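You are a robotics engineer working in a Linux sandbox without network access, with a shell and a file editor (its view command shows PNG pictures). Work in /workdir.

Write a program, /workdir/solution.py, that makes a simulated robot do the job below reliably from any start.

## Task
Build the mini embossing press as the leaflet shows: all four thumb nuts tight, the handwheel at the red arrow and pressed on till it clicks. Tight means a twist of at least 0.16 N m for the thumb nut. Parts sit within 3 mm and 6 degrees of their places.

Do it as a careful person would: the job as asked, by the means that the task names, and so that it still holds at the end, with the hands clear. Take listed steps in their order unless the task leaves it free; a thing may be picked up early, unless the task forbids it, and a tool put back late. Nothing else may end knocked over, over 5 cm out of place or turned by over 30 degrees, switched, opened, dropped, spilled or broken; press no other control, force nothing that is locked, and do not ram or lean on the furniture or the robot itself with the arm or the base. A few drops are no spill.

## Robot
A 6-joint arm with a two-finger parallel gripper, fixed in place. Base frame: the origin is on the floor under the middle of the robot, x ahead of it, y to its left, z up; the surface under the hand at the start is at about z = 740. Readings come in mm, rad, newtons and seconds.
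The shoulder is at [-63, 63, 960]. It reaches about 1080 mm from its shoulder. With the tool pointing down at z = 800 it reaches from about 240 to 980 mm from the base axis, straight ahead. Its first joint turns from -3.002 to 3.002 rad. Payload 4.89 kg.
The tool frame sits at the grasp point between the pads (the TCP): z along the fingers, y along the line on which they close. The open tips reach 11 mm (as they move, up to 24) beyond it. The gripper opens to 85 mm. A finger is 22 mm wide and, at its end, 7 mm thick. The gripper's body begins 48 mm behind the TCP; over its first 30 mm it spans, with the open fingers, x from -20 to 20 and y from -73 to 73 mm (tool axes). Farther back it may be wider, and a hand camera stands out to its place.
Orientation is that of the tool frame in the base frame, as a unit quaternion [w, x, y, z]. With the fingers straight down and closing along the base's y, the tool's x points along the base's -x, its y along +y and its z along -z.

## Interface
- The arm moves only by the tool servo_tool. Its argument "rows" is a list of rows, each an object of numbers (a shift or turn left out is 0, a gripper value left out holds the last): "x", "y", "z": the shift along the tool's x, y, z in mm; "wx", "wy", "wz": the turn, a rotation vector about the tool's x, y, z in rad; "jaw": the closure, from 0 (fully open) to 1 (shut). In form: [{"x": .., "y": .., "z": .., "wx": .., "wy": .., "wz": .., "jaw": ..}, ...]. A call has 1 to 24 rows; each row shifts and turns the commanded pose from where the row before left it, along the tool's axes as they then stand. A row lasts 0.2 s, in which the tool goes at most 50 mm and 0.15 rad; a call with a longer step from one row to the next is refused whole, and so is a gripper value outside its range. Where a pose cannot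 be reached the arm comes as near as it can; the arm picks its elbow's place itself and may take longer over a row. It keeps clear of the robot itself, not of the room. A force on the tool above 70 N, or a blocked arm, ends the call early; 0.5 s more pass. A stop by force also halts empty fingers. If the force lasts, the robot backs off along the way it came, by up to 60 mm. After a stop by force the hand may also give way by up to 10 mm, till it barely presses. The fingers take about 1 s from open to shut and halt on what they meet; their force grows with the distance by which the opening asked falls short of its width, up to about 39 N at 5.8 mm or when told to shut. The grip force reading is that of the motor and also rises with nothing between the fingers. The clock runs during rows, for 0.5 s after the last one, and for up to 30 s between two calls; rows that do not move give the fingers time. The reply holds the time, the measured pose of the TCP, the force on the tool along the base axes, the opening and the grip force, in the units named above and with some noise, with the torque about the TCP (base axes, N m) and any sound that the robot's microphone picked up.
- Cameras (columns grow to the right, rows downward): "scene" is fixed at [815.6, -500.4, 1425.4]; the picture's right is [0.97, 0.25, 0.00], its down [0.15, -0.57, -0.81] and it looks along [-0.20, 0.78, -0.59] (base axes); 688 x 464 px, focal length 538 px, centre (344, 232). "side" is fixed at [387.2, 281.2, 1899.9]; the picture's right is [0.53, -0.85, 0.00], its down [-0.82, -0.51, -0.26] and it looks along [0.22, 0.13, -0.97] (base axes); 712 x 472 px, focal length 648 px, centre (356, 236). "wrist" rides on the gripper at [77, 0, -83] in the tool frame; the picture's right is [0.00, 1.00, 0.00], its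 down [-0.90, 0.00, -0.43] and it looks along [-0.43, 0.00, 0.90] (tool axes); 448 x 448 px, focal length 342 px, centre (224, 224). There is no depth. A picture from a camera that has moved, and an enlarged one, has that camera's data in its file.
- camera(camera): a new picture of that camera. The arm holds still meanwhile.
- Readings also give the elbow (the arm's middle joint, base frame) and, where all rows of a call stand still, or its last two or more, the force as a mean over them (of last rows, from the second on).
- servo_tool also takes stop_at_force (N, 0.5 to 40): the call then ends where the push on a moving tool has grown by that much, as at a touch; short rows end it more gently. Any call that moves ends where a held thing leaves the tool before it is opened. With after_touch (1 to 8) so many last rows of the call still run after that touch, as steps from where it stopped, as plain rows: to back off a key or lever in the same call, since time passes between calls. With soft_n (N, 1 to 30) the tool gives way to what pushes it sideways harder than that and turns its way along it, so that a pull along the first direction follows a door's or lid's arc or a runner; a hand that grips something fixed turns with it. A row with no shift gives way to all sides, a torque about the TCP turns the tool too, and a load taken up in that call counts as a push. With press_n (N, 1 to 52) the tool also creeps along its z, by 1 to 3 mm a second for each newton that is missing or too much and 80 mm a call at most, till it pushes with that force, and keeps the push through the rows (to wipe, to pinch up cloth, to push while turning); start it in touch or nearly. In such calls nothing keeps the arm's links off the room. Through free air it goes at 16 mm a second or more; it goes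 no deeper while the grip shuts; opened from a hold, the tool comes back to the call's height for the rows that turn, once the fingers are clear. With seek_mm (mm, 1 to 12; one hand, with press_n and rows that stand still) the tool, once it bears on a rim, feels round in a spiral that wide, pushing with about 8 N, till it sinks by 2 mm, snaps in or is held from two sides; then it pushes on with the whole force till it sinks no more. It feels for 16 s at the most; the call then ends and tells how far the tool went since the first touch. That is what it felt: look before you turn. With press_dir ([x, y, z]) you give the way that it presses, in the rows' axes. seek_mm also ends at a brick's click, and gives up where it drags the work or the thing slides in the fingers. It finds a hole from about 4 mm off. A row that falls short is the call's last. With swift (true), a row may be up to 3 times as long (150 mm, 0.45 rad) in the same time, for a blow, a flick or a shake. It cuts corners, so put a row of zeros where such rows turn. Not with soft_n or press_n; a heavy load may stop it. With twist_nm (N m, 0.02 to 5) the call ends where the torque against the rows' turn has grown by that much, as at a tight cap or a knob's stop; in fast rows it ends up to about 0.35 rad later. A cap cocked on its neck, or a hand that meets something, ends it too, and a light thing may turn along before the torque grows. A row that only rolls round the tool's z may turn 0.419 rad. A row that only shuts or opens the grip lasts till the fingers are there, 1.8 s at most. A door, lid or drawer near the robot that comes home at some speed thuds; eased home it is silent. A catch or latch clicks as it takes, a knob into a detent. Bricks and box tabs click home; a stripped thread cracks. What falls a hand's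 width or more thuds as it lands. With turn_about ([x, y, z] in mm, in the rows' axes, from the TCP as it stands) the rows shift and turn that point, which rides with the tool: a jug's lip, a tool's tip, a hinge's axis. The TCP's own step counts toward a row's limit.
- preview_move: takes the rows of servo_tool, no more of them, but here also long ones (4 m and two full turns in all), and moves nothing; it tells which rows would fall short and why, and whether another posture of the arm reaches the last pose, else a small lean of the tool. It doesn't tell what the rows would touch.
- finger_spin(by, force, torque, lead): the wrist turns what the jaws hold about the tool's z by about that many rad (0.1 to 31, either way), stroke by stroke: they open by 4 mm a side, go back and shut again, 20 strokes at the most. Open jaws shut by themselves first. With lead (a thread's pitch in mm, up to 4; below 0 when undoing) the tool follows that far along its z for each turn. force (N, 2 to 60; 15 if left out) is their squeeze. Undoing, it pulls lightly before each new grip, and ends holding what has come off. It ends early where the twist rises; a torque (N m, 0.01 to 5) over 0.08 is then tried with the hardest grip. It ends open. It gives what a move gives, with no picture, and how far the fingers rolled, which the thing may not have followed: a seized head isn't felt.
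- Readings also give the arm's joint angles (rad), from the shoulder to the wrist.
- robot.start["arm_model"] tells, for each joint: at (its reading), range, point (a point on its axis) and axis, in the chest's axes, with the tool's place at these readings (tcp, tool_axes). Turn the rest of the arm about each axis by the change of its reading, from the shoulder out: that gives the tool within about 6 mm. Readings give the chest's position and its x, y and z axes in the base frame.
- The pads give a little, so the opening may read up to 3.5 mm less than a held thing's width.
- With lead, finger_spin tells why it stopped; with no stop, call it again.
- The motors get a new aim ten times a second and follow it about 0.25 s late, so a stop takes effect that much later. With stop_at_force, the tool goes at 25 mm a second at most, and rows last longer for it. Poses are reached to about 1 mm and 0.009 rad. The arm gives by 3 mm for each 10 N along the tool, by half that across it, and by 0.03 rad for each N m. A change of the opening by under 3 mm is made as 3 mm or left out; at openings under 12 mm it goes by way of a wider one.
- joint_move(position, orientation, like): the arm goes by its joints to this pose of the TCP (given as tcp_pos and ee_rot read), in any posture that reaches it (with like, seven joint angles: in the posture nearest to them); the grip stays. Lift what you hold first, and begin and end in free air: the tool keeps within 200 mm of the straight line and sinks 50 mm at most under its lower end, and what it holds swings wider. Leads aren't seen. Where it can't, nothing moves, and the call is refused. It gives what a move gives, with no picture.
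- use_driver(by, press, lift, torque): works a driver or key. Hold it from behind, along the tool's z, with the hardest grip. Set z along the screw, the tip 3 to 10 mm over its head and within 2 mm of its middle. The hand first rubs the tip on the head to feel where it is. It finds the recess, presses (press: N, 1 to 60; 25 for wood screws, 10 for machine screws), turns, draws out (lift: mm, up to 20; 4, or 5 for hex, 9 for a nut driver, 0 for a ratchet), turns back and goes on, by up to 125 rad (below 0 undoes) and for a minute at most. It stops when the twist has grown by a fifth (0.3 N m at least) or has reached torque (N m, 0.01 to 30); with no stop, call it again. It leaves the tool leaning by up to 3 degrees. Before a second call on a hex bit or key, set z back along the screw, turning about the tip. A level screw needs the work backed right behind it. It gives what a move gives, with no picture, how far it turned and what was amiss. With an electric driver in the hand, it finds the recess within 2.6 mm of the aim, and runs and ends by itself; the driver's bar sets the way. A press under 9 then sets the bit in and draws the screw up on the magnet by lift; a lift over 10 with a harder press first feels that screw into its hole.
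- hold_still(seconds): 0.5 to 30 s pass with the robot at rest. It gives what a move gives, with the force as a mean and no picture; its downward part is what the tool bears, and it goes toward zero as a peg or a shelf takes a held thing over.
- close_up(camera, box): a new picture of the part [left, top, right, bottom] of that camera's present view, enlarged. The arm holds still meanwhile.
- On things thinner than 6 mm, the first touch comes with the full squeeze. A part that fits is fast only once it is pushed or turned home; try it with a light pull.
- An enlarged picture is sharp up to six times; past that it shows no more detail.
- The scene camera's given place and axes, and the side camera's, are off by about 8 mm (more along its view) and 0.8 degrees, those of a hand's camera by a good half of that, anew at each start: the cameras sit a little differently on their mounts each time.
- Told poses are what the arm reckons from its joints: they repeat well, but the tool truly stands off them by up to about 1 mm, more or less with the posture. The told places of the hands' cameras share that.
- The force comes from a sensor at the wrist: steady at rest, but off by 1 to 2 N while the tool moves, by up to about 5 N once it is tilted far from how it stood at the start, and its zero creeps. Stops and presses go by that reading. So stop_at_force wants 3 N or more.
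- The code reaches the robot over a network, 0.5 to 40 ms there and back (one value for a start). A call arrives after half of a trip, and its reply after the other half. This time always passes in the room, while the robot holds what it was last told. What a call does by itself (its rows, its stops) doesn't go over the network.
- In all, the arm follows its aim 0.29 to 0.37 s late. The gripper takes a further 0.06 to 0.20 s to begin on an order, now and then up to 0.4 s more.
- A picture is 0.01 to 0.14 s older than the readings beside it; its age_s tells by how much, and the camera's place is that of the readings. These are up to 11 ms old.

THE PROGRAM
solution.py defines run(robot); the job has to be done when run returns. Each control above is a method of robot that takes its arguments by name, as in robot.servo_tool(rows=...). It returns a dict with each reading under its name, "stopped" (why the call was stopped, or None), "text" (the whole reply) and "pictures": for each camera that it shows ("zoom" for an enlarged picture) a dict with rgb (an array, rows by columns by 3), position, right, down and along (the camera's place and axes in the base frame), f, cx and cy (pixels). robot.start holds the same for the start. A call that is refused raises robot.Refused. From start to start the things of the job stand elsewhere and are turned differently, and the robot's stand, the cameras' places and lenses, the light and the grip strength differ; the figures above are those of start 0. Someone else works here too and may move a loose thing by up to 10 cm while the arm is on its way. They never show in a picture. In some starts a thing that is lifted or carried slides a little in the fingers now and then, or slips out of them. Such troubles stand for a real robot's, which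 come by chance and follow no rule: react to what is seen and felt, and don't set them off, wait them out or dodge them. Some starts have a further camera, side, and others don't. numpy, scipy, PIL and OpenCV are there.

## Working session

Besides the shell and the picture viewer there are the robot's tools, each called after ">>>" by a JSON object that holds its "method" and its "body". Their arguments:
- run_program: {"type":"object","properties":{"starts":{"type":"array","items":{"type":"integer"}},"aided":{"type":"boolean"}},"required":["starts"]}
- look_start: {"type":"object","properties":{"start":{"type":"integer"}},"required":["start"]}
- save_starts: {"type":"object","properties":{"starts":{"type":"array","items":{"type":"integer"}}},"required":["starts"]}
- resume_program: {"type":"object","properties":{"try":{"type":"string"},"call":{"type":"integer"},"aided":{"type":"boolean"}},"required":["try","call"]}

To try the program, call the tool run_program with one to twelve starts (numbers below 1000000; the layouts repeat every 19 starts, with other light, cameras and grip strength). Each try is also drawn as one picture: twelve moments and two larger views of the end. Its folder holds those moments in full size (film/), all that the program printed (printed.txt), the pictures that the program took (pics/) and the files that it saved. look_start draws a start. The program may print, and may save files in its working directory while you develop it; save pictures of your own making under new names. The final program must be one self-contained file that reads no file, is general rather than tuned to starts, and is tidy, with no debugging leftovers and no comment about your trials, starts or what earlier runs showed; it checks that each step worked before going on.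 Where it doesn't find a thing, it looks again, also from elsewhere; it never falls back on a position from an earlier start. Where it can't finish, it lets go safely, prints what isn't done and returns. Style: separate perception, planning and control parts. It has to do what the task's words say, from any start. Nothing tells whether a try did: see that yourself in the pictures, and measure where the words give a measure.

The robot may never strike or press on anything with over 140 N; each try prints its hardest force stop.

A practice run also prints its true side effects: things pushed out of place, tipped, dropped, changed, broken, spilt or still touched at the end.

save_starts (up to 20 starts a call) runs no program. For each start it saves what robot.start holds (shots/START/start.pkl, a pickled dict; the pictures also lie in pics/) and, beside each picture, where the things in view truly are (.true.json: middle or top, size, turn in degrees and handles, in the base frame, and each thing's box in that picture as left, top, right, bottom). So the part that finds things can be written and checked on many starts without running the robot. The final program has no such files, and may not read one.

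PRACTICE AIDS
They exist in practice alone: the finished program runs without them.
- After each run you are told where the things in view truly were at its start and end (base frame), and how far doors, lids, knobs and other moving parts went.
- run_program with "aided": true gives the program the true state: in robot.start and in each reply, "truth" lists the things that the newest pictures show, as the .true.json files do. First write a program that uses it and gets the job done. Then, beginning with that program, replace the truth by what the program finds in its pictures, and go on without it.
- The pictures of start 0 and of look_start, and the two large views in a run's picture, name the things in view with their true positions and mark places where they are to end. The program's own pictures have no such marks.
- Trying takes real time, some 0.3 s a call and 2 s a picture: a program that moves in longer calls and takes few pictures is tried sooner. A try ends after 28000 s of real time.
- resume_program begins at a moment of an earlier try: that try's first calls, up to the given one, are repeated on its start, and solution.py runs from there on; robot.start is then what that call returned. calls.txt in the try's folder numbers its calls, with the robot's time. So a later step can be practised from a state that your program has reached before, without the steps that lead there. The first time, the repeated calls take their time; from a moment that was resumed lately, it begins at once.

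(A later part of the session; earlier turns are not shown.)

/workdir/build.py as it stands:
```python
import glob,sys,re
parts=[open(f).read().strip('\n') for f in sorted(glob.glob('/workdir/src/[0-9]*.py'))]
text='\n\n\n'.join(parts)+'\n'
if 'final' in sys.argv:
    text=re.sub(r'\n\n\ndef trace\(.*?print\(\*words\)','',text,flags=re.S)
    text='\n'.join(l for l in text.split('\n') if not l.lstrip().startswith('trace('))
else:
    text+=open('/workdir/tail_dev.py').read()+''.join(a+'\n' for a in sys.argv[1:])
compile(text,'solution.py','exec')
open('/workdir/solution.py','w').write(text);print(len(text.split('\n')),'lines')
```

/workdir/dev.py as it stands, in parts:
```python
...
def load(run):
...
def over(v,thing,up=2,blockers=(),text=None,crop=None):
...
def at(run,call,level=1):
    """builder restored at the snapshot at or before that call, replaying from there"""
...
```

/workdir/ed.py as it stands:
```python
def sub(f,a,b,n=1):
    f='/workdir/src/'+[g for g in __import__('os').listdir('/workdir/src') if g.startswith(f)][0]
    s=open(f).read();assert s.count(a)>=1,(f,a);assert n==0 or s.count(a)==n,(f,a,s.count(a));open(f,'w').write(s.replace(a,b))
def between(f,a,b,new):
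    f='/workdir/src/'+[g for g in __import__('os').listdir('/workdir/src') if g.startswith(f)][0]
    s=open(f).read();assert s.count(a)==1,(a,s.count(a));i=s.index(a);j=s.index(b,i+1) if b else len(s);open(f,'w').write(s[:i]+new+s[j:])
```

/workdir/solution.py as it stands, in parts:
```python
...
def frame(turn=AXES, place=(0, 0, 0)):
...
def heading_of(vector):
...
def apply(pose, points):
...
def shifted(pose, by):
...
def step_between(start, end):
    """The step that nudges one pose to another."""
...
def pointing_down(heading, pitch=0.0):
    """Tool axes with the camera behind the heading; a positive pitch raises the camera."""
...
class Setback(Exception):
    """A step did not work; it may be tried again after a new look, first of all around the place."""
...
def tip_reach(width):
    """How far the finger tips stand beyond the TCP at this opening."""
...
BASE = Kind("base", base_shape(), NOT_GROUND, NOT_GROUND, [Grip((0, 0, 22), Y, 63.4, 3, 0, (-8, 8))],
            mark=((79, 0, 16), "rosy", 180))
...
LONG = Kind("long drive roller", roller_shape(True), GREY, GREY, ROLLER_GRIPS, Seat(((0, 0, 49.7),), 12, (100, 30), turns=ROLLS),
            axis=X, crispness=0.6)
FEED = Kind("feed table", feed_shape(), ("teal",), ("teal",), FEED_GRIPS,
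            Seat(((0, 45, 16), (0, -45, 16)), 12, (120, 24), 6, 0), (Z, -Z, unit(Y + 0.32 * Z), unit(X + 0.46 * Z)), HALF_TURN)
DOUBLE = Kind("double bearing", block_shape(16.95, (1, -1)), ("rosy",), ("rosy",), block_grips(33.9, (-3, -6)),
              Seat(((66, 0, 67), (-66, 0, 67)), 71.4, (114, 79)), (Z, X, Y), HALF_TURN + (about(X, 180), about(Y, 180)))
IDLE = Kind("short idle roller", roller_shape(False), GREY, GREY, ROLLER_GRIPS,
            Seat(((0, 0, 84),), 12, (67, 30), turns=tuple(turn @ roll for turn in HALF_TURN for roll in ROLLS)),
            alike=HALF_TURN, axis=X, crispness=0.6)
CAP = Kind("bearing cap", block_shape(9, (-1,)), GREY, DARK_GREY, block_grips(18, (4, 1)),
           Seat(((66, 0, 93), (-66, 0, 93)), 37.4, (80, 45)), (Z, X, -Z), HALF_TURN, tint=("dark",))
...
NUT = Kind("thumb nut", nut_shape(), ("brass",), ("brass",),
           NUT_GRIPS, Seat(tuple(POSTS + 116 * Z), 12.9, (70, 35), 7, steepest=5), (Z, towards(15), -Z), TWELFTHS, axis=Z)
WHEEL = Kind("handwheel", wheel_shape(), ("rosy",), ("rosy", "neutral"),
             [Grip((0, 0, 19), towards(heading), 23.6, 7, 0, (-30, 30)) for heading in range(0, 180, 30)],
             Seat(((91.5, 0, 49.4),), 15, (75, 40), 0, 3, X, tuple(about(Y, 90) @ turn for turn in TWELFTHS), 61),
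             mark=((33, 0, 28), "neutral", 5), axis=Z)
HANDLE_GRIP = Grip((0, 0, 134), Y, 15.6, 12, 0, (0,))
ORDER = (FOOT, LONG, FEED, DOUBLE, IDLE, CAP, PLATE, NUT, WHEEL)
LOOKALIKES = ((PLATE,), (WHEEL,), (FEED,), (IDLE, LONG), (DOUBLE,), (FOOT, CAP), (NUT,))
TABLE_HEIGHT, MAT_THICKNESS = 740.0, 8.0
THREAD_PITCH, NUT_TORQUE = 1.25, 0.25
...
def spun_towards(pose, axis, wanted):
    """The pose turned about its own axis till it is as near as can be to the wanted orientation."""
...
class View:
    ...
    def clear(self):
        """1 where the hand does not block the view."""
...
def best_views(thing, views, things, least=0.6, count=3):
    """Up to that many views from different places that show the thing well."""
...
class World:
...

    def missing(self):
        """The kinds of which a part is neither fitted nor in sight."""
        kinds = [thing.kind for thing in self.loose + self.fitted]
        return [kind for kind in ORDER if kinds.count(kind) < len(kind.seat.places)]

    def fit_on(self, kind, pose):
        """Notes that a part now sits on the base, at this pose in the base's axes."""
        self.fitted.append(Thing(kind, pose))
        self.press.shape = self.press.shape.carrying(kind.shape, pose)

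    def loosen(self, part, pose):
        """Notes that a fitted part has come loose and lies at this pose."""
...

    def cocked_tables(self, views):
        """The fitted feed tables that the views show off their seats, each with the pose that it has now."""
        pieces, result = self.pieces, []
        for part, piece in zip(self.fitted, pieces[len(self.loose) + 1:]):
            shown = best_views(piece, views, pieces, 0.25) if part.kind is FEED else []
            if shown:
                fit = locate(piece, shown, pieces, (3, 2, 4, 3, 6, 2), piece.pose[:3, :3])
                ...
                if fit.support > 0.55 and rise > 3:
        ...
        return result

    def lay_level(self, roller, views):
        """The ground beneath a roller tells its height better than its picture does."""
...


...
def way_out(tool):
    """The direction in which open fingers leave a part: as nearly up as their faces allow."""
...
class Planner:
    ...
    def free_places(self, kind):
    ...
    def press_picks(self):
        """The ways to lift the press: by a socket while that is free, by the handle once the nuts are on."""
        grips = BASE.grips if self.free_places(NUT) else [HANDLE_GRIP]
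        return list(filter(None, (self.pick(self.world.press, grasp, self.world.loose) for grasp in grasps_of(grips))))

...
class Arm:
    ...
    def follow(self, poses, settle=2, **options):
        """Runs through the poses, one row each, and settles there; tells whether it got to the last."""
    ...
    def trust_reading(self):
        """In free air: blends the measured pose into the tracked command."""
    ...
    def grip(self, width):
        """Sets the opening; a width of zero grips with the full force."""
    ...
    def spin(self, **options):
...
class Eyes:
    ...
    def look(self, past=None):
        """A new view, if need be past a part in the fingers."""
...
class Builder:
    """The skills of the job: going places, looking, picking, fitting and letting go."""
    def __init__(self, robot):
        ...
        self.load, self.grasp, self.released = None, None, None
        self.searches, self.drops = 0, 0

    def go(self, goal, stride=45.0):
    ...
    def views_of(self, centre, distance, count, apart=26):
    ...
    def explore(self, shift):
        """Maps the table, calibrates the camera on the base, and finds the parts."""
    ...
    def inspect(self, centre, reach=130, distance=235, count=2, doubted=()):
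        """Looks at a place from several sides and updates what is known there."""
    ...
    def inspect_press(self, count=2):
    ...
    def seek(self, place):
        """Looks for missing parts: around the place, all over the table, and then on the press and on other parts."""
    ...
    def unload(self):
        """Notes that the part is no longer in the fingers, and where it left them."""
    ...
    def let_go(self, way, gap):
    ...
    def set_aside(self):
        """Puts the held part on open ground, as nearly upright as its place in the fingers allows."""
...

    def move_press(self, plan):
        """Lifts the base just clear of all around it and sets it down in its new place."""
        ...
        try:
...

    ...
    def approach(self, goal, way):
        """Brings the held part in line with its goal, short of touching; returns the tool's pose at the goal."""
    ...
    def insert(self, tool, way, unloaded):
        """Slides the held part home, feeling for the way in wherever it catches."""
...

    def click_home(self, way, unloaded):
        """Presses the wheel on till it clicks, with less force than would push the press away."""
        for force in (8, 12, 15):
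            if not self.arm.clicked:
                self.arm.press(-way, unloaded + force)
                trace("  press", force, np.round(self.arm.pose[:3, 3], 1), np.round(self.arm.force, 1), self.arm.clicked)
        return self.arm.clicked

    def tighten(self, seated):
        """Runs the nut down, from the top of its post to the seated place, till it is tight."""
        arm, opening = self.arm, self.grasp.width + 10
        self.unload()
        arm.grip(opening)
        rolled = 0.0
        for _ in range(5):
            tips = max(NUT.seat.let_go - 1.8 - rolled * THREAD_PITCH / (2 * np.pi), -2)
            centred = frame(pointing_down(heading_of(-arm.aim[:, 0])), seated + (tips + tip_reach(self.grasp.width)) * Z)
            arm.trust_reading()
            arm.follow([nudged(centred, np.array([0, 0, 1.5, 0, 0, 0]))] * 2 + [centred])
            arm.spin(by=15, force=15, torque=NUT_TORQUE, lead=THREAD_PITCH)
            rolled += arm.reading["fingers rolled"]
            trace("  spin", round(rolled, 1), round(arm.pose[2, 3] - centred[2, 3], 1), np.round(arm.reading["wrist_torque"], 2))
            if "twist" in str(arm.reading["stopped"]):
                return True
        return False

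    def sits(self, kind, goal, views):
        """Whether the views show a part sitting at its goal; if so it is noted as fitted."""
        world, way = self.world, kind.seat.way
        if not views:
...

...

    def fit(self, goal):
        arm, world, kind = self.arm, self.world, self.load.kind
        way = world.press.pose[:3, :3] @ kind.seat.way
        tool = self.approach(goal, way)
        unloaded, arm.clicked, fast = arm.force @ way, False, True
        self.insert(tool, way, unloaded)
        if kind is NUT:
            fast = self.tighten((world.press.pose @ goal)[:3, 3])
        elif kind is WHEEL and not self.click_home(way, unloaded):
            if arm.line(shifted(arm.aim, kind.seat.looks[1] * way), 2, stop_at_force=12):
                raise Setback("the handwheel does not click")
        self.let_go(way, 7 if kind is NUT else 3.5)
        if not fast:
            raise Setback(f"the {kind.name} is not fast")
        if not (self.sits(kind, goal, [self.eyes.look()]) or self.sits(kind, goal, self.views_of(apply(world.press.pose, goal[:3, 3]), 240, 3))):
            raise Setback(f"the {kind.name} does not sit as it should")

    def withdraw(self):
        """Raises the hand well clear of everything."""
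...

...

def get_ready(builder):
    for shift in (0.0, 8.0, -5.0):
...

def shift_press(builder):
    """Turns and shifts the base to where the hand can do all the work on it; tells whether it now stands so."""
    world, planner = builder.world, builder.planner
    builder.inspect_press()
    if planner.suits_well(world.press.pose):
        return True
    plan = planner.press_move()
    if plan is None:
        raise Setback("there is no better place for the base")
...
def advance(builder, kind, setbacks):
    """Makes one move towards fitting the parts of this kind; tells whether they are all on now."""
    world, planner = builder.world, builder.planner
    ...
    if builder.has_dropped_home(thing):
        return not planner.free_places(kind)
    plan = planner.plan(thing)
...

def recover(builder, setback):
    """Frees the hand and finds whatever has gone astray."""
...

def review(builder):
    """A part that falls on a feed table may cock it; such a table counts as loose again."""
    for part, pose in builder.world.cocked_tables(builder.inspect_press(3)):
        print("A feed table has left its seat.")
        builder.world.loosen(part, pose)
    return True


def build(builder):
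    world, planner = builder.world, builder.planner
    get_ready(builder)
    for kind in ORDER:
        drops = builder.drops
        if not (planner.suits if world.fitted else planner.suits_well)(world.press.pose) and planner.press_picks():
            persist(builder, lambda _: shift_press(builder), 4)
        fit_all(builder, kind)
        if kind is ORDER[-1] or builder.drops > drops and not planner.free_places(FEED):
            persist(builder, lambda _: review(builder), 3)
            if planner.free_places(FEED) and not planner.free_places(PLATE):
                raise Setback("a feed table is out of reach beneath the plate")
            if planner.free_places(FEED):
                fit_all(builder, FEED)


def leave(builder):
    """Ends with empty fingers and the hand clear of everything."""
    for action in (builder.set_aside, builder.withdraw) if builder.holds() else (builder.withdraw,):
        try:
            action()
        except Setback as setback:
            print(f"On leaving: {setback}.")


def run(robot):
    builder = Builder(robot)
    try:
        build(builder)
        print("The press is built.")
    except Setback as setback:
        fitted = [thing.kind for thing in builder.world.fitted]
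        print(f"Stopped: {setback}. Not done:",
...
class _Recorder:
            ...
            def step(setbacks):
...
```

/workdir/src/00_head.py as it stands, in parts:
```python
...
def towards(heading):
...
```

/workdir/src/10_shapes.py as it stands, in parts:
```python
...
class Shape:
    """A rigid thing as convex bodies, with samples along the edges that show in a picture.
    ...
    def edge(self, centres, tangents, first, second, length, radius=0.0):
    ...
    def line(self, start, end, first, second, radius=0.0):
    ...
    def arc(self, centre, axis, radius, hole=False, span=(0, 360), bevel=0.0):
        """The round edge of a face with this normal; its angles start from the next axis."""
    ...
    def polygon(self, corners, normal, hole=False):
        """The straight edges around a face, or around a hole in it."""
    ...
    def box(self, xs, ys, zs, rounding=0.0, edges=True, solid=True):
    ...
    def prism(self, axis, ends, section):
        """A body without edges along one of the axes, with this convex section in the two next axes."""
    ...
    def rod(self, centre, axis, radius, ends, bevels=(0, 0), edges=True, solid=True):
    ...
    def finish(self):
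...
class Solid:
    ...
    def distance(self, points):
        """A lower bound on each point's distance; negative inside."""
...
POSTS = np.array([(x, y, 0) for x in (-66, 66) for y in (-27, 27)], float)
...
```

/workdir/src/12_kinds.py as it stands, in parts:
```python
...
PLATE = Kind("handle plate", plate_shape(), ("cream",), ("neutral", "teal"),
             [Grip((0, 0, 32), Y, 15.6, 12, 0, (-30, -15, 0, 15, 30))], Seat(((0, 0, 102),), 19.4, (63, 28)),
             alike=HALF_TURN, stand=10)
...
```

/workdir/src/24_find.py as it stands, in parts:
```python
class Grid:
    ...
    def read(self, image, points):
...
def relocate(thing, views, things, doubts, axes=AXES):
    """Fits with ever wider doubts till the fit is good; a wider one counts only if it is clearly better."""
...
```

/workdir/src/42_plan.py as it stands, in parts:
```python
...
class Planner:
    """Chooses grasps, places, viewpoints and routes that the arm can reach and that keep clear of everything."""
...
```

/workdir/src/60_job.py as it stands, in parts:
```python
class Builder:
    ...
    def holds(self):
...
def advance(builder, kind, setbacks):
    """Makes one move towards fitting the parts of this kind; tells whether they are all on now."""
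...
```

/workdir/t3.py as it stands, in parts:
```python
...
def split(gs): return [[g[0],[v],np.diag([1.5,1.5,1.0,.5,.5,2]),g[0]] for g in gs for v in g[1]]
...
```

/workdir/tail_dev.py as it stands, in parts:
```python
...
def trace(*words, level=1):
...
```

```bash
cd /workdir && cat src/10_shapes.py
```

```text
# ======================================================================================
# Models
# ======================================================================================

class Shape:
    """A rigid thing as convex bodies, with samples along the edges that show in a picture.

    An edge sample has a centre, a tangent, a rounding radius and the normals of the two faces
    that meet there. The side of a rod counts as four fully rounded edges.
    """

    def __init__(self, spacing=3.0):
        self.spacing = spacing
        self.bodies, self.corners, self.samples = [], [], []

    def edge(self, centres, tangents, first, second, length, radius=0.0):
        columns = [np.broadcast_to(v, centres.shape) for v in (centres, tangents, first, second)]
        self.samples.append(np.column_stack(columns + [np.full((len(centres), 2), (radius, length / len(centres)))]))

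    def line(self, start, end, first, second, radius=0.0):
        start, run = np.array(start, float), np.subtract(end, start)
        count = max(2, int(norm(run) / self.spacing + 0.37))
        self.edge(start + np.outer((np.arange(count) + 0.5) / count, run), run / norm(run), first, second,
                  norm(run), radius)

    def arc(self, centre, axis, radius, hole=False, span=(0, 360), bevel=0.0):
        """The round edge of a face with this normal; its angles start from the next axis."""
        first = np.roll(np.abs(axis), 1)
        length = radius * np.radians(span[1] - span[0])
        count = max(int((span[1] - span[0]) / 18), int(length / self.spacing + 0.37))
        angles = np.radians(span[0] + (span[1] - span[0]) * (np.arange(count) + 0.5) / count)
        outward = np.outer(np.cos(angles), first) + np.outer(np.sin(angles), np.roll(first, 1))
        points, tangents, side = centre + radius * outward, np.cross(axis, outward), -outward if hole else outward
        if bevel:
            points = points - 0.3 * unit(axis + side)
            self.edge(points - bevel * side, tangents, axis, unit(axis + side), length, 0.3)
            self.edge(points - bevel * axis, tangents, unit(axis + side), side, length, 0.3)
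        else:
            self.edge(points, tangents, axis, side, length)

    def polygon(self, corners, normal, hole=False):
        """The straight edges around a face, or around a hole in it."""
        corners = np.array(corners, float)
        for start, end in zip(corners, np.roll(corners, 1, axis=0)):
            side = np.cross(end - start, normal) / norm(end - start)
            side *= np.sign(side @ (start - corners.mean(0))) * (-1 if hole else 1)
            self.line(start, end, normal, side)

    def body(self, normals, corners, rounding=0.0):
        self.corners.append(np.array(corners, float))
        self.bodies.append(np.column_stack([normals, 0.3 * rounding - (self.corners[-1] @ normals.T).max(0)]))

    def box(self, xs, ys, zs, rounding=0.0, edges=True, solid=True):
        limits = np.sort([xs, ys, zs], axis=1)
        if solid:
            self.body(np.r_[AXES, -AXES], list(itertools.product(*limits)), rounding)
        centre, half = limits.mean(1), np.ptp(limits, axis=1) / 2 - rounding
        for k, a, b in itertools.product(range(3 if edges else 0), (-1, 1), (-1, 1)):
            first, second = a * AXES[k - 1], b * AXES[k - 2]
            middle, along = centre + (first + second) * half, AXES[k] * half
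            self.line(middle - along, middle + along, first, second, rounding)

    def prism(self, axis, ends, section):
        """A body without edges along one of the axes, with this convex section in the two next axes."""
        section = cv2.convexHull(np.array(section, np.float32))[:, 0] @ [np.roll(axis, 1), np.roll(axis, 2)]
        normals = unit(np.cross(section - np.roll(section, 1, axis=0), axis))
        self.body(np.r_[normals, [axis, -axis]], [corner + end * axis for end in ends for corner in section])

    def rod(self, centre, axis, radius, ends, bevels=(0, 0), edges=True, solid=True):
        ring = np.array([about(axis, 30 * k) @ np.roll(axis, 1) for k in range(12)])
        start, end = (centre + axis * end for end in ends)
        if solid:
            self.body(np.r_[ring @ about(axis, 15), [axis, -axis]], np.r_[start + radius * ring, end + radius * ring],
                      1.5 * max(bevels))
        if edges:
            self.arc(start, -axis, radius, bevel=bevels[0])
            self.arc(end, axis, radius, bevel=bevels[1])
            for k in range(0, 12, 3):
                self.line(start + bevels[0] * axis, end - bevels[1] * axis, ring[k], ring[k - 3], radius)

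    def finish(self):
        self.samples = np.concatenate(self.samples or [np.zeros((0, 14))])
        self.solid = Solid(self.bodies)
        self.hull = np.concatenate(self.corners)
        self.middle = (self.hull.min(0) + self.hull.max(0)) / 2
        self.radius = norm(self.hull - self.middle, axis=1).max()
        return self

    def carrying(self, other, pose):
        """This shape with another on it, whose edges count for less as it has some play."""
        shape, added = Shape(), other.samples[::2].copy()
        added[:, :12] = (added[:, :12].reshape(-1, 3) @ pose[:3, :3].T).reshape(-1, 12) + np.r_[pose[:3, 3], np.zeros(9)]
        added[:, 13] *= 0.8
        shape.samples, shape.bodies = [self.samples, added], self.bodies + other.solid.moved(pose)
        shape.corners = self.corners + [apply(pose, corners) for corners in other.corners]
        return shape.finish()

    def skin(self):
        """Points all over the surface; they lie closer together on small bodies."""
        points = list(self.corners)
        for planes, corners in zip(self.bodies, self.corners):
            low, high = corners.min(0), corners.max(0)
            spacing = np.clip(np.sort(high - low)[1] / 5, 4, 12)
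            grid = np.array(list(itertools.product(*map(np.linspace, low, high, ((high - low) / spacing + 2).astype(int)))))
            grid = grid[abs((grid @ planes[:, :3].T + planes[:, 3]).max(1)) < 0.6 * spacing]
            for _ in range(3):
                heights = grid @ planes[:, :3].T + planes[:, 3]
                grid = grid - heights.max(1)[:, None] * planes[heights.argmax(1), :3]
            points.append(grid)
        points = np.concatenate(points)
        return points[self.solid.distance(points) > -1]


class Solid:
    """A union of convex bodies, each a set of planes with outward normals."""

    def __init__(self, bodies):
        self.bodies = list(bodies)
        self.planes = np.concatenate(self.bodies).astype(np.float32)
        self.starts = np.cumsum([0] + [len(planes) for planes in self.bodies[:-1]])

    def moved(self, pose, grown=0.0):
        return [planes @ inv(pose) - [0, 0, 0, grown] for planes in self.bodies]

    def heights(self, points):
        return self.planes[:, :3] @ np.asarray(points, np.float32).T + self.planes[:, 3:]

    def distance(self, points):
        """A lower bound on each point's distance; negative inside."""
        return np.maximum.reduceat(self.heights(points), self.starts).min(0)

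    def holds(self, points):
        return self.distance(points) < 0

    def hides(self, points, eye):
        """Whether a body lies between each point and the eye."""
        here, there = self.heights(points), self.heights([eye])
        with np.errstate(divide="ignore", invalid="ignore"):
            crossing = here / (here - there)
        enter = np.where(here > 0, np.where(there > 0, 2, crossing), 0)
        leave = np.where((there > 0) & (here <= 0), crossing, 1)
        return (np.maximum.reduceat(enter, self.starts) < np.minimum.reduceat(leave, self.starts)).any(0)


POSTS = np.array([(x, y, 0) for x in (-66, 66) for y in (-27, 27)], float)
D = dict(bx=85, by=75, bz=16, br=3.0, sy=45, sox=40.05, soy=18.05, six=35.3, siy=13.3, sz=28, pr=3.93, pz=107, tr=3.0, tz=121.35, px=66, py=27,
         ax0=77.0, ax1=83, aw=7, az=16.05, thr=3.9, thz=119,
         kx=8.87, ky=37.85, kh=4.77, kn=6.6, kp=27, kz=16.95, cz=9, knz=0.0,
         rr=15, rx=55.8, jr=5.95, jx=76, lx=92, sr=4.9, sx=106, ro=1.0,
         fx=35, fy=13, fz=41, tx=54, ty=25.95, tt=48, ex=48, ez=61, to=0.8, ey=25.95,
         lpx=78, lpy=40, lpz=6, lph=4.75, hx=33.5, hy=7.8, hz0=28, hz1=37.3, ho=3, hlx=25, hly=6,
         nr=13.55, nz0=-3.55, nz1=7.5, nc=7.9, nh=4.22, ncz=-7.5,
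         wr=40.0, wz=11, wi=34, ww=3.5, whr=12, whz=27, wp=33, wpr=6, wpz=33.5, wo=0.9, who=1.9, wpo=1, wio=0, wp0=13)


def base_shape():
    shape = Shape()
    shape.box((-D["bx"], D["bx"]), (-D["by"], D["by"]), (0, D["bz"]), D["br"])
    shape.samples = [edge for edge in shape.samples if edge[:, 2].max() > 8]
    for y in (-D["sy"], D["sy"]):
        shape.box((-D["sox"], D["sox"]), (y - D["soy"], y + D["soy"]), (D["bz"], D["sz"]), solid=False)
        for side in (-1, 1):
            shape.box((side * D["six"], side * D["sox"]), (y - D["soy"], y + D["soy"]), (D["bz"], D["sz"]), edges=False)
            shape.box((-D["six"], D["six"]), (y + side * D["siy"], y + side * D["soy"]), (D["bz"], D["sz"]), edges=False)
        shape.polygon([(a * D["six"], y + b * D["siy"], D["sz"]) for a, b in ((1, 1), (-1, 1), (-1, -1), (1, -1))], Z, True)
    for post in POSTS / [66, 27, 1] * [D["px"], D["py"], 0]:
        shape.rod(post, Z, D["pr"], (D["bz"], D["thz"]))
        shape.rod(post, Z, D["tr"], (D["thz"], D["tz"]))
    shape.polygon([(D["ax0"], -D["aw"], D["az"]), (D["ax0"], D["aw"], D["az"]), (D["ax1"], 0, D["az"])], Z, True)
    return shape.finish()


def block_shape(half, notches):
    """A bearing block of this half height, notched on top (1) or beneath (-1)."""
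    shape = Shape(2.5)
    kx, ky, kn = D["kx"], D["ky"], D["kn"]
    shape.box((-kx, kx), (-ky, ky), (-half, half), edges=False)
    for a, b in itertools.product((-1, 1), repeat=2):
        shape.line((a * kx, b * ky, -half), (a * kx, b * ky, half), a * X, b * Y)
        shape.line((-kx, a * ky, b * half), (kx, a * ky, b * half), a * Y, b * Z)
        shape.arc((0, a * D["kp"], b * half), b * Z, D["kh"], hole=True)
        for end in (-1, 1):
            shape.line((a * kx, end * kn * (b in notches), b * half), (a * kx, end * ky, b * half), a * X, b * Z)
        if b in notches:
            shape.line((-kx, a * kn, b * half), (kx, a * kn, b * half), -a * Y, b * Z)
            shape.arc((a * kx, 0, b * (half + D["knz"])), a * X, kn, hole=True, span=(90 + 90 * b, 270 + 90 * b))
    return shape.finish()


def roller_shape(long):
    shape = Shape()
    shape.rod(0, X, D["rr"], (-D["rx"], D["rx"]), (D["ro"], D["ro"]))
    shape.rod(0, X, D["jr"], (-D["jx"], -D["rx"]), (1, 0))
    shape.rod(0, X, D["jr"], (D["rx"], D["lx"] if long else D["jx"]), (0, 0 if long else 1))
    if long:
        shape.rod(0, X, D["sr"], (D["lx"], D["sx"]), (0, 1))
    return shape.finish()


def feed_shape():
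    shape = Shape()
    shape.box((-D["fx"], D["fx"]), (-D["fy"], D["fy"]), (0, D["fz"]), D["to"])
    shape.box((-D["ex"] - 2, D["ex"] + 2), (-D["ty"], D["ty"]), (D["fz"], D["tt"]), D["to"])
    for side in (-1, 1):
        shape.box((side * D["ex"], side * D["tx"]), (-D["ey"], D["ey"]), (D["fz"], D["ez"]), D["to"])
    return shape.finish()


def plate_shape():
    shape = Shape()
    shape.box((-D["lpx"], D["lpx"]), (-D["lpy"], D["lpy"]), (0, D["lpz"]))
    shape.samples = [edge for edge in shape.samples if edge[:, 2].min() > 5]
    for post in POSTS:
        shape.arc(post + D["lpz"] * Z, Z, D["lph"], hole=True)
    shape.box((-D["hx"], D["hx"]), (-D["hy"], D["hy"]), (D["hz0"], D["hz1"]), D["ho"])
    for side in (-1, 1):
        shape.box((side * D["hlx"], side * D["hx"]), (-D["hly"], D["hly"]), (D["lpz"], D["hz0"]), edges=False)
    return shape.finish()


def nut_shape():
    shape = Shape(1.7)
    shape.rod(0, Z, D["nr"], (D["nz0"], D["nz1"]), edges=False)
    for height, normal in ((D["nz0"], -Z), (D["nz1"], Z)):
        shape.polygon([D["nr"] * towards(30 * k) + height * Z for k in range(12)], normal)
    for k in range(12):
        corner = (D["nr"] - 0.1) * towards(30 * k)
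        shape.line(corner + D["nz0"] * Z, corner + D["nz1"] * Z, towards(30 * k - 15), towards(30 * k + 15), 0.1)
    shape.rod(0, Z, D["nc"], (D["ncz"], D["nz0"]))
    shape.arc(D["nz1"] * Z, Z, D["nh"], hole=True)
    shape.arc(D["ncz"] * Z, -Z, D["nh"], hole=True)
    return shape.finish()


def wheel_shape():
    shape = Shape()
    shape.rod(0, Z, D["wr"], (0, D["wz"]), (0, D["wo"]), solid=False)
    shape.rod(0, Z, D["wr"] - 1, (0, D["ww"]), edges=False)
    for heading in range(0, 360, 30):
        shape.prism(Z, (0, D["wz"] - 0.3), [r * towards(heading + k)[:2] for r in (D["wi"] + 1.3, D["wr"] - 0.3) for k in (0, 30)])
    shape.arc(D["wz"] * Z, Z, D["wi"], hole=True, bevel=D["wio"])
    shape.rod(0, Z, D["whr"], (D["ww"], D["whz"]), (0, D["who"]))
    shape.rod(D["wp"] * X, Z, D["wpr"], (D["wz"], D["wpz"]), edges=False)
    for heading in range(0, 360, 90):
        shape.line((D["wp"], 0, 18), (D["wp"], 0, 31), towards(heading), towards(heading + 90), D["wpr"])
    return shape.finish()


FULL_OPENING = 85.2


def tip_reach(width):
    """How far the finger tips stand beyond the TCP at this opening."""
    return np.sqrt(57.15 ** 2 - (width / 2 - 4.9) ** 2) - 32.55


@functools.lru_cache(maxsize=64)
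def hand_shape(width, whole=True):
    """The gripper in the tool frame: the whole of it with its camera, or as much as that camera sees."""
    shape, tip, half = Shape(), tip_reach(width), width / 2
    widest = 61 + 0.28 * half
    for side in ([1, 1], [-1, 1]):
        shape.prism(X, (-11, 11), np.multiply(side, [(half, tip), (half + 7, tip), (half + 8, tip - 38), (half, tip - 38)]))
        shape.prism(X, (-8, 8), np.multiply(side, [(half + 6, tip - 3), (half + 14, tip - 7), (half + 15, tip - 38), (half + 6, tip - 38)]))
        shape.prism(X, (-13.5, 13.5), np.multiply(side, [(half + 1, tip - 36), (half + 17, tip - 36), (half + 32, tip - 54),
                                           (widest, -72), (widest, -98), (30, -98), (half + 1, tip - 54)]))
        shape.prism(X, (-19.5, 19.5), np.multiply(side, [(half + 2, tip - 47), (half + 8, tip - 44), (half + 15, tip - 50), (21, -88), (7, -82)]))
    shape.box((-20, 20), (-42, 42), (-92, -48), edges=False)
    if whole:
        shape.rod(0, Z, 39, (-175, -72), edges=False)
        shape.box((-56, -30), (-18, 18), (-122, -78), edges=False)
        shape.box((30, 101), (-15, 15), (-120, -75), edges=False)
    return shape.finish()
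```

```bash
cd /workdir && cat > t47.py <<'E'
from dev import *
b,r=at('029_start113',610,0)
r.upto=624
o=Planner.detour
def d(self,*a):
    t=time.time();legs=o(self,*a);print([(e-s)[:3,3] for s,e in legs],time.time()-t);return legs
Planner.detour=d
try: advance(b,PLATE,1)
except (End,Setback) as e: print('over',e,r.i)
E
python t47.py | tail -3
python - <<'E'
from ed import *
between('10','POSTS = np.array(','FULL_OPENING = 85.2','''POSTS = np.array([(x, y, 0) for x in (-66, 66) for y in (-27, 27)], float)


def base_shape():
    """The slab with its two sockets, four posts and the arrow, which points along x."""
    shape = Shape()
    shape.box((-85, 85), (-75, 75), (0, 16), 3.0)
    shape.samples = [edge for edge in shape.samples if edge[:, 2].max() > 8]
    for y in (-45, 45):
        shape.box((-40.05, 40.05), (y - 18.05, y + 18.05), (16, 28), solid=False)
        for side in (-1, 1):
            shape.box((side * 35.3, side * 40.05), (y - 18.05, y + 18.05), (16, 28), edges=False)
            shape.box((-35.3, 35.3), (y + side * 13.3, y + side * 18.05), (16, 28), edges=False)
        shape.polygon([(a * 35.3, y + b * 13.3, 28) for a, b in ((1, 1), (-1, 1), (-1, -1), (1, -1))], Z, True)
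    for post in POSTS:
        shape.rod(post, Z, 3.93, (16, 119))
        shape.rod(post, Z, 3.0, (119, 121.35))
    shape.polygon([(77, -7, 16.05), (77, 7, 16.05), (83, 0, 16.05)], Z, True)
    return shape.finish()


def block_shape(half, notches):
    """A bearing block of this half height, notched on top (1) or beneath (-1)."""
    shape, x, y, notch = Shape(2.5), 8.87, 37.85, 6.6
    shape.box((-x, x), (-y, y), (-half, half), edges=False)
    for a, b in itertools.product((-1, 1), repeat=2):
        shape.line((a * x, b * y, -half), (a * x, b * y, half), a * X, b * Y)
        shape.line((-x, a * y, b * half), (x, a * y, b * half), a * Y, b * Z)
        shape.arc((0, a * 27, b * half), b * Z, 4.77, hole=True)
        for end in (-1, 1):
            shape.line((a * x, end * notch * (b in notches), b * half), (a * x, end * y, b * half), a * X, b * Z)
        if b in notches:
            shape.line((-x, a * notch, b * half), (x, a * notch, b * half), -a * Y, b * Z)
            shape.arc((a * x, 0, b * half), a * X, notch, hole=True, span=(90 + 90 * b, 270 + 90 * b))
    return shape.finish()


def roller_shape(long):
    """A barrel along x with its two journals; the long roller's shaft for the wheel points along x."""
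    shape = Shape()
    shape.rod(0, X, 15, (-55.8, 55.8), (1, 1))
    shape.rod(0, X, 5.95, (-76, -55.8), (1, 0))
    shape.rod(0, X, 5.95, (55.8, 92 if long else 76), (0, 0 if long else 1))
    if long:
        shape.rod(0, X, 4.9, (92, 106), (0, 1))
    return shape.finish()


def feed_shape():
    """A foot, the table on it, and a guide at each end."""
    shape = Shape()
    shape.box((-35, 35), (-13, 13), (0, 41), 0.8)
    shape.box((-50, 50), (-25.95, 25.95), (41, 48), 0.8)
    for side in (-1, 1):
        shape.box((side * 48, side * 54), (-25.95, 25.95), (41, 61), 0.8)
    return shape.finish()


def plate_shape():
    """The plate with its four holes and its handle."""
    shape = Shape()
    shape.box((-78, 78), (-40, 40), (0, 6))
    shape.samples = [edge for edge in shape.samples if edge[:, 2].min() > 5]
    for post in POSTS:
        shape.arc(post + 6 * Z, Z, 4.75, hole=True)
    shape.box((-33.5, 33.5), (-7.8, 7.8), (28, 37.3), 3)
    for side in (-1, 1):
        shape.box((side * 25, side * 33.5), (-6, 6), (6, 28), edges=False)
    return shape.finish()


def nut_shape():
    """A twelve-sided head on a round collar."""
    shape, radius, low, high = Shape(1.7), 13.55, -3.55, 7.5
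    shape.rod(0, Z, radius, (low, high), edges=False)
    for height, normal in ((low, -Z), (high, Z)):
        shape.polygon([radius * towards(30 * k) + height * Z for k in range(12)], normal)
    for k in range(12):
        corner = (radius - 0.1) * towards(30 * k)
        shape.line(corner + low * Z, corner + high * Z, towards(30 * k - 15), towards(30 * k + 15), 0.1)
    shape.rod(0, Z, 7.9, (-high, low))
    shape.arc(high * Z, Z, 4.22, hole=True)
    shape.arc(-high * Z, -Z, 4.22, hole=True)
    return shape.finish()


def wheel_shape():
    """A disc with a raised rim, a hub and a crank pin."""
    shape = Shape()
    shape.rod(0, Z, 40, (0, 11), (0, 0.9), solid=False)
    shape.rod(0, Z, 39, (0, 3.5), edges=False)
    for heading in range(0, 360, 30):
        shape.prism(Z, (0, 10.7), [radius * towards(heading + k)[:2] for radius in (35.3, 39.7) for k in (0, 30)])
    shape.arc(11 * Z, Z, 34, hole=True)
    shape.rod(0, Z, 12, (3.5, 27), (0, 1.9))
    shape.rod(33 * X, Z, 6, (11, 33.5), edges=False)
    for heading in range(0, 360, 90):
        shape.line((33, 0, 18), (33, 0, 31), towards(heading), towards(heading + 90), 6)
    return shape.finish()


''')
between('10','    for side in ([1, 1], [-1, 1]):','    shape.box((-20, 20), (-42','''    links = {
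        11: [(half, tip), (half + 7, tip), (half + 8, tip - 38), (half, tip - 38)],
        8: [(half + 6, tip - 3), (half + 14, tip - 7), (half + 15, tip - 38), (half + 6, tip - 38)],
        13.5: [(half + 1, tip - 36), (half + 17, tip - 36), (half + 32, tip - 54), (widest, -72), (widest, -98),
               (30, -98), (half + 1, tip - 54)],
        19.5: [(half + 2, tip - 47), (half + 8, tip - 44), (half + 15, tip - 50), (21, -88), (7, -82)],
    }
    for side, (breadth, section) in itertools.product((1, -1), links.items()):
        shape.prism(X, (-breadth, breadth), np.multiply([side, 1], section))
''')
sub('10','''    def holds(self, points):
        return self.distance(points) < 0

''','')
E
grep -n "\.holds(" src/* | grep -v "self.holds()\|builder.holds()"; cat > t57.py <<'E'
import glob,numpy as np
def ns(src):
    g={}
    for f in sorted(glob.glob(src+'/[01]*.py')): exec(open(f).read(),g)
    return g
a,b=ns('old/src_029'),ns('src')
for k,l in zip(a['ORDER']+(a['BASE'],),b['ORDER']+(b['BASE'],)):
    print(k.name,np.allclose(k.shape.samples,l.shape.samples),np.allclose(k.shape.solid.planes,l.shape.solid.planes),end='; ')
print(np.allclose(a['hand_shape'](30).solid.planes,b['hand_shape'](30).solid.planes))
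E
python t57.py
```

```text
[array([  0., -24.,   0.]), array([ 0.,  0., 60.]), array([-13.72,  56.84,   0.  ]), array([ 0.  ,  0.  , 52.55]), array([-41.43, 112.41,   0.  ])] 0.2845427989959717
over end 624
foot bearing True True; long drive roller True True; feed table True True; double bearing True True; short idle roller True True; bearing cap True True; handle plate True True; thumb nut True True; handwheel True True; base True True; True
```

```bash
cd /workdir && cat > t58.py <<'E'
import glob,re,numpy as np,collections,sys
np.set_printoptions(precision=2,suppress=True,linewidth=170)
S=collections.defaultdict(list);C=collections.Counter();spins=[]
for f in sorted(glob.glob('runs/'+(sys.argv[1] if len(sys.argv)>1 else '02[3-9]')+'*/trace.txt')):
    kind=None
    for l in open(f):
        m=re.match(r'\[(\d+)\] ([a-z ]+) \[.* tilt ',l)
        if m: kind=m[2]
        m=re.match(r'\[(\d+)\]\s+sits \[(.*?)\] (\S+)',l)
        if m: S[kind].append(np.r_[np.array(m[2].split(),float),float(m[3])])
        if l.startswith('Setback'): C[l.strip()[9:]]+=1
        m=re.match(r'\[(\d+)\]\s+spin (\S+) (\S+)',l)
        if m: spins.append((float(m[2]),float(m[3])))
for k,v in S.items():
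    v=np.array(v);print(k[:10],len(v),'sup',np.percentile(v[:,6],[0,2,10,50]),'miss95',np.percentile(abs(v[:,:6]),95,axis=0),'max',abs(v[:,:6]).max(0))
print(C.most_common());print(len(spins),np.percentile(spins,[0,10,50,60,90,100],axis=0).T)
E
python t58.py; grep -h -B2 -A6 "spin" runs/029_start119/trace.txt | head -14 | cut -c1-200
```

```text
foot beari 65 sup [0.77 0.78 0.81 0.86] miss95 [0.7  0.7  0.4  0.88 0.38 0.38] max [0.8 0.9 0.5 1.  0.4 0.5]
long drive 33 sup [0.53 0.58 1.   1.13] miss95 [1.18 0.78 1.34 0.   0.84 0.44] max [1.8 6.5 1.8 0.  1.3 1.2]
feed table 64 sup [0.09 0.27 0.82 0.88] miss95 [0.78 0.6  1.45 0.87 2.17 0.6 ] max [2.  2.2 1.7 1.9 3.1 0.8]
double bea 60 sup [0.76 0.77 0.78 0.83] miss95 [0.6 0.7 0.6 0.5 0.4 0.4] max [0.7 0.7 0.9 0.7 0.9 1.6]
short idle 30 sup [0.62 0.64 1.08 1.19] miss95 [1.11 1.01 1.15 0.   1.16 0.45] max [2.7 1.4 1.3 0.  1.4 2. ]
bearing ca 58 sup [0.7  0.71 0.77 0.85] miss95 [0.5  0.61 0.9  0.41 1.53 0.7 ] max [0.6 0.7 1.  0.7 1.8 1.4]
handle pla 28 sup [0.81 0.82 0.85 0.9 ] miss95 [1.64 0.5  0.6  0.2  0.3  0.66] max [2.4 1.  0.6 0.4 0.4 0.7]
thumb nut 102 sup [0.72 0.74 0.79 0.83] miss95 [0.5  0.5  1.   0.59 0.4  0.  ] max [0.7 0.9 1.4 0.8 0.7 0. ]
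handwheel 25 sup [0.66 0.7  0.79 0.84] miss95 [0.78 0.2  0.28 0.   0.46 0.3 ] max [0.9 0.2 0.4 0.  0.8 0.4]
[('dropped for the test.', 78), ('the part slipped out of the fingers.', 40), ('no handle plate is in sight.', 30), ('the fingers met something on the way to the short idle roller.', 24), ('no short idle roller is in sight.', 17), ('the press is not where it was.', 11), ('the short idle roller is not where it was.', 8), ('there is no way to take the foot bearing.', 7), ('the thumb nut is not where it was.', 6), ('no long drive roller is in sight.', 6), ('there is no way to take the feed table.', 6), ('no handwheel is in sight.', 6), ('the handle plate is not between the pads.', 6), ('the foot bearing is not where it was.', 4), ('the bearing cap is not where it was.', 3), ('the feed table is not where it was.', 3), ('the base is not where it was.', 3), ('the double bearing is not where it was.', 3), ('the handle plate does not go on.', 3), ('the bearing cap does not go on.', 3), ('the long drive roller is not where it was.', 2), ('the fingers met something on the way to the foot bearing.', 2), ('there is no free route.', 2), ('the handwheel cannot be taken as it lies.', 2), ('the thumb nut is not between the pads.', 2), ('the handle plate does not sit as it should.', 1), ('the foot bearing does not go on.', 1), ('the feed table does not sit as it should.', 1)]
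306 [[  6.89  15.    30.    30.    37.5   38.1 ]
 [ -5.4   -3.1   -1.8   -1.6   -0.55 883.9 ]]
[587]    stop: stopped in row 24: the force on the tool changed by as much as was asked; the commanded pose now lies on the row's line, as far along as the tool got [567.8 528.7 885. ] [ 0.  -0.6  0.7
[587]   slide short -0.1 force [ 0.  -0.6  0.7] off [ 0.1 -0.1  6.9  0.2 -0.1  0.4]
[590]   spin 15.0 -2.5 [0.01 0.11 0.  ]
[592]   spin 30.0 -2.7 [ 0.02  0.1  -0.01]
[594]    stop: the twist at the wrist rose to the torque asked for [568.5 529.3 877.7] [ 0.3 -0.2 -0.3] 38.1
[594]   spin 37.3 -0.1 [ 0.03  0.09 -0.02]
[598]   sits [-0.3  0.1 -0.6 -0.2 -0.   0. ] 0.84 base [ 0.2 -0.1  0.1  0. ]
[598] SNAP
[603] thumb nut [327. 763. 754.] [-0.    0.01  1.  ] tilt 0 w 26.2 44 cost 0.9 fit [ 66. -27. 116.]
[606]   recheck [-0.2 -0.1 -0.5 -0.5  0.3  0.5] 0.9
[608]   recheck [ 0.1  0.1  0.1 -0.3 -0.2  0. ] 0.9
[609]   width 25.9 of 26.2
--
[620]    stop: stopped in row 24: the force on the tool changed by as much as was asked; the commanded pose now lies on the row's line, as far along as the tool got [505.5 412.8 883.8] [-0.6 -1.7 -0.1
```

```bash
cd /workdir && grep -l "spin .* 883.9" runs/02*/trace.txt; python - <<'E'
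from ed import *
sub('12','''LOOKALIKES =''','''COVERS = {LONG: DOUBLE, FEED: PLATE, IDLE: CAP}
LOOKALIKES =''')
between('26','    def missing(self):','    def fit_on','''    def lacking(self, kind):
        """How many parts of the kind the press still lacks."""
        return len(kind.seat.places) - sum(thing.kind is kind for thing in self.fitted)

    def missing(self):
        """The kinds of which a part is neither fitted nor in sight."""
        return [kind for kind in ORDER if sum(thing.kind is kind for thing in self.loose) < self.lacking(kind)]

    def due(self):
        """The kind to be fitted next, or None; a place that another part covers already is passed over."""
        fitted = [thing.kind for thing in self.fitted]
        return next((kind for kind in ORDER if self.lacking(kind) and COVERS.get(kind) not in fitted), None)

''')
between('26','    def cocked_tables(','    def lay_level','''    def unseated(self, views):
        """Those fitted parts which no post holds that the views show off their seats, each with its present pose."""
        pieces, result = self.pieces, []
        for part, piece in zip(self.fitted, pieces[len(self.loose) + 1:]):
            shown = best_views(piece, views, pieces, 0.25) if part.kind in COVERS else []
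            if shown:
                pose = piece.pose
                fit = relocate(piece, shown, pieces, ((3, 2, 4, 3, 6, 2), (5, 5, 6, 5, 6, 5)), pose[:3, :3])
                now = fit.pose if part.kind.axis is None else spun_towards(fit.pose, part.kind.axis, pose)
                rise = (apply(now, part.shape.hull) - apply(pose, part.shape.hull))[:, 2].max()
                trace("  table", part.kind.name[:4], len(shown), np.round(step_between(pose, now), 1), round(rise, 1), round(fit.support, 2))
                if fit.support > 0.55 and rise > (4 if part.kind.shiny else 3):
                    result.append((part, now))
        return result

''')
sub('60','        self.searches, self.drops = 0, 0\n','        self.searches = 0\n')
between('60','    def click_home(','    def sits(','''    def click_home(self, way, unloaded):
        """Presses the wheel on till it clicks, with less force than would push the press away."""
        arm = self.arm
        for force in (8, 12, 15):
            if not arm.clicked:
                arm.press(-way, unloaded + force)
                trace("  press", force, np.round(arm.pose[:3, 3], 1), np.round(arm.force, 1), arm.clicked)
        if not arm.clicked and arm.line(shifted(arm.aim, WHEEL.seat.looks[1] * way), 2, stop_at_force=12):
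            raise Setback("the handwheel does not click")

    def tighten(self, seated):
        """Runs the nut down, from the top of its post to the seated place, till it is tight."""
        arm, rolled = self.arm, 0.0
        self.unload()
        arm.grip(self.grasp.width + 10)
        for _ in range(5):
            tips = max(NUT.seat.let_go - 1.8 - rolled * THREAD_PITCH / (2 * np.pi), -2)
            centred = frame(pointing_down(heading_of(-arm.aim[:, 0])), seated + (tips + tip_reach(self.grasp.width)) * Z)
            arm.trust_reading()
            arm.follow([shifted(centred, 1.5 * Z)] * 2 + [centred])
            arm.spin(by=15, force=15, torque=NUT_TORQUE, lead=THREAD_PITCH)
            rolled += arm.reading["fingers rolled"]
            trace("  spin", round(rolled, 1), round(arm.pose[2, 3] - centred[2, 3], 1), np.round(arm.reading["wrist_torque"], 2))
            if "twist" in str(arm.reading["stopped"]):
                return
        self.let_go(Z, 7)
        raise Setback("the thumb nut does not get tight", seated)

''')
between('60','    def fit(self, goal):','    def withdraw','''    def fit(self, goal):
        """Takes the held part to its goal on the press, makes it fast, lets go and checks how it sits."""
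        arm, press, kind = self.arm, self.world.press, self.load.kind
        way = press.pose[:3, :3] @ kind.seat.way
        tool = self.approach(goal, way)
        place, unloaded, arm.clicked = apply(press.pose, goal[:3, 3]), arm.force @ way, False
        self.insert(tool, way, unloaded)
        if kind is NUT:
            self.tighten(place)
        elif kind is WHEEL:
            self.click_home(way, unloaded)
        self.let_go(way, 7 if kind is NUT else 3.5)
        if not (self.sits(kind, goal, [self.eyes.look()]) or self.sits(kind, goal, self.views_of(place, 240, 3))):
            raise Setback(f"the {kind.name} does not sit as it should", place)

''')
sub('60','''    def move_press(self, plan):''','''    def put_down_here(self):
        """Lowers the held part till it bears on something, and lets go."""
        arm = self.arm
        arm.line(shifted(arm.aim, (self.world.site.level - arm.aim[2, 3]) * Z), 2.5, stop_at_force=4)
        self.let_go(way_out(arm.aim), 5)

    def move_press(self, plan):''')
between('60','def get_ready(builder):','def shift_press','''def as_setback(error):
    """A reckoning that fails on odd pictures is a setback like any other: new pictures may mend it."""
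    trace(__import__("traceback").format_exc()[-900:], level=9 if isinstance(error, Setback) else 1)
    return error if isinstance(error, Setback) else Setback(f"a reckoning failed ({error!r})")


def get_ready(builder):
    for shift in (0.0, 8.0, -5.0):
        try:
            return builder.explore(shift)
        except Exception as error:
            print(f"Looking again: {as_setback(error)}.")
    raise Setback("the table could not be made out")


''')
sub('60','''    world, planner = builder.world, builder.planner
    if world.press_lost:
        builder.inspect_press()
''','''    world, planner = builder.world, builder.planner
    if world.due() is not kind:
        return True
    if world.press_lost:
        builder.inspect_press()
''')
sub('60','"""Makes one move towards fitting the parts of this kind; tells whether they are all on now."""','"""Makes one move towards fitting the parts of this kind; tells whether another kind is due now."""')
sub('60','return not planner.free_places(kind)','return world.due() is not kind',2)
between('60','def recover(builder',None,'''def review(builder):
    """A falling part may cock a feed table or knock a roller out; such a part counts as loose again."""
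    for part, pose in builder.world.unseated(builder.inspect_press(3)):
        print(f"The {part.kind.name} has left its seat.")
        builder.world.loosen(part, pose)
    return True


def recover(builder, setback):
    """Frees the hand, finds whatever has gone astray, and checks that the press has taken no harm."""
    world, carried = builder.world, builder.load is not None
    if builder.holds():
        builder.inspect(world.press.centre, 240, 380, 3)
        builder.set_aside()
    else:
        builder.unload()
        builder.seek(np.r_[builder.arm.pose[:2, 3], world.site.level] if carried else setback.place)
    if carried and any(part.kind in COVERS for part in world.fitted) and world.lacking(PLATE):
        review(builder)


def persist(builder, step, tries):
    """Repeats a step, recovering from its setbacks, till it reports success, keeps failing or has used its tries."""
    setbacks, pending = [], None
    for _ in range(tries):
        try:
            if pending:
                recover(builder, pending)
            pending = None
            if step(len(setbacks)):
                return True
            setbacks.clear()
        except Exception as error:
            pending = as_setback(error)
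            print(f"Setback: {pending}.")
            setbacks.append(str(pending))
            if setbacks.count(str(pending)) > 5:
                break
    return False


def fit_all(builder, kind):
    """Puts the base where the hand can work on it, if it is not there, and fits the parts of this kind."""
    world, planner = builder.world, builder.planner
    suits = planner.suits if world.fitted else planner.suits_well
    if not suits(world.press.pose) and planner.press_picks():
        persist(builder, lambda _: shift_press(builder), 4)
    if not persist(builder, lambda setbacks: advance(builder, kind, setbacks), 30):
        raise Setback(f"the {kind.name} could not be fitted")
    trace("==", kind.name, "done at", builder.arm.reading["clock"])


def build(builder):
    get_ready(builder)
    for _ in range(2 * len(ORDER)):
        if builder.world.due():
            fit_all(builder, builder.world.due())
    persist(builder, lambda _: review(builder), 3)


def leave(builder):
    """Ends with empty fingers and the hand clear of everything."""
    for action in (builder.set_aside, builder.put_down_here, builder.withdraw):
        try:
            if builder.holds() or action == builder.withdraw:
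                action()
        except Exception as error:
            print(f"On leaving: {as_setback(error)}.")


def run(robot):
    builder = Builder(robot)
    try:
        build(builder)
    except Exception as error:
        print(f"Stopped: {as_setback(error)}.")
    if builder.world.site:
        leave(builder)
    undone = [f"{builder.world.lacking(kind)} x {kind.name}" for kind in ORDER if builder.world.lacking(kind)]
    print("Not fitted: " + ", ".join(undone) + "." if undone else "The press is built.")
''')
sub('42','grips = BASE.grips if self.free_places(NUT) else [HANDLE_GRIP]','grips = BASE.grips if self.world.lacking(NUT) else [HANDLE_GRIP]')
E
python build.py 'DROPS=(3,0.35,None,(2.3,7.0))' && python -m pyflakes solution.py 2>&1 | head
```

```text
runs/024_start23/trace.txt
2613 lines
python3.13: No module named pyflakes
```

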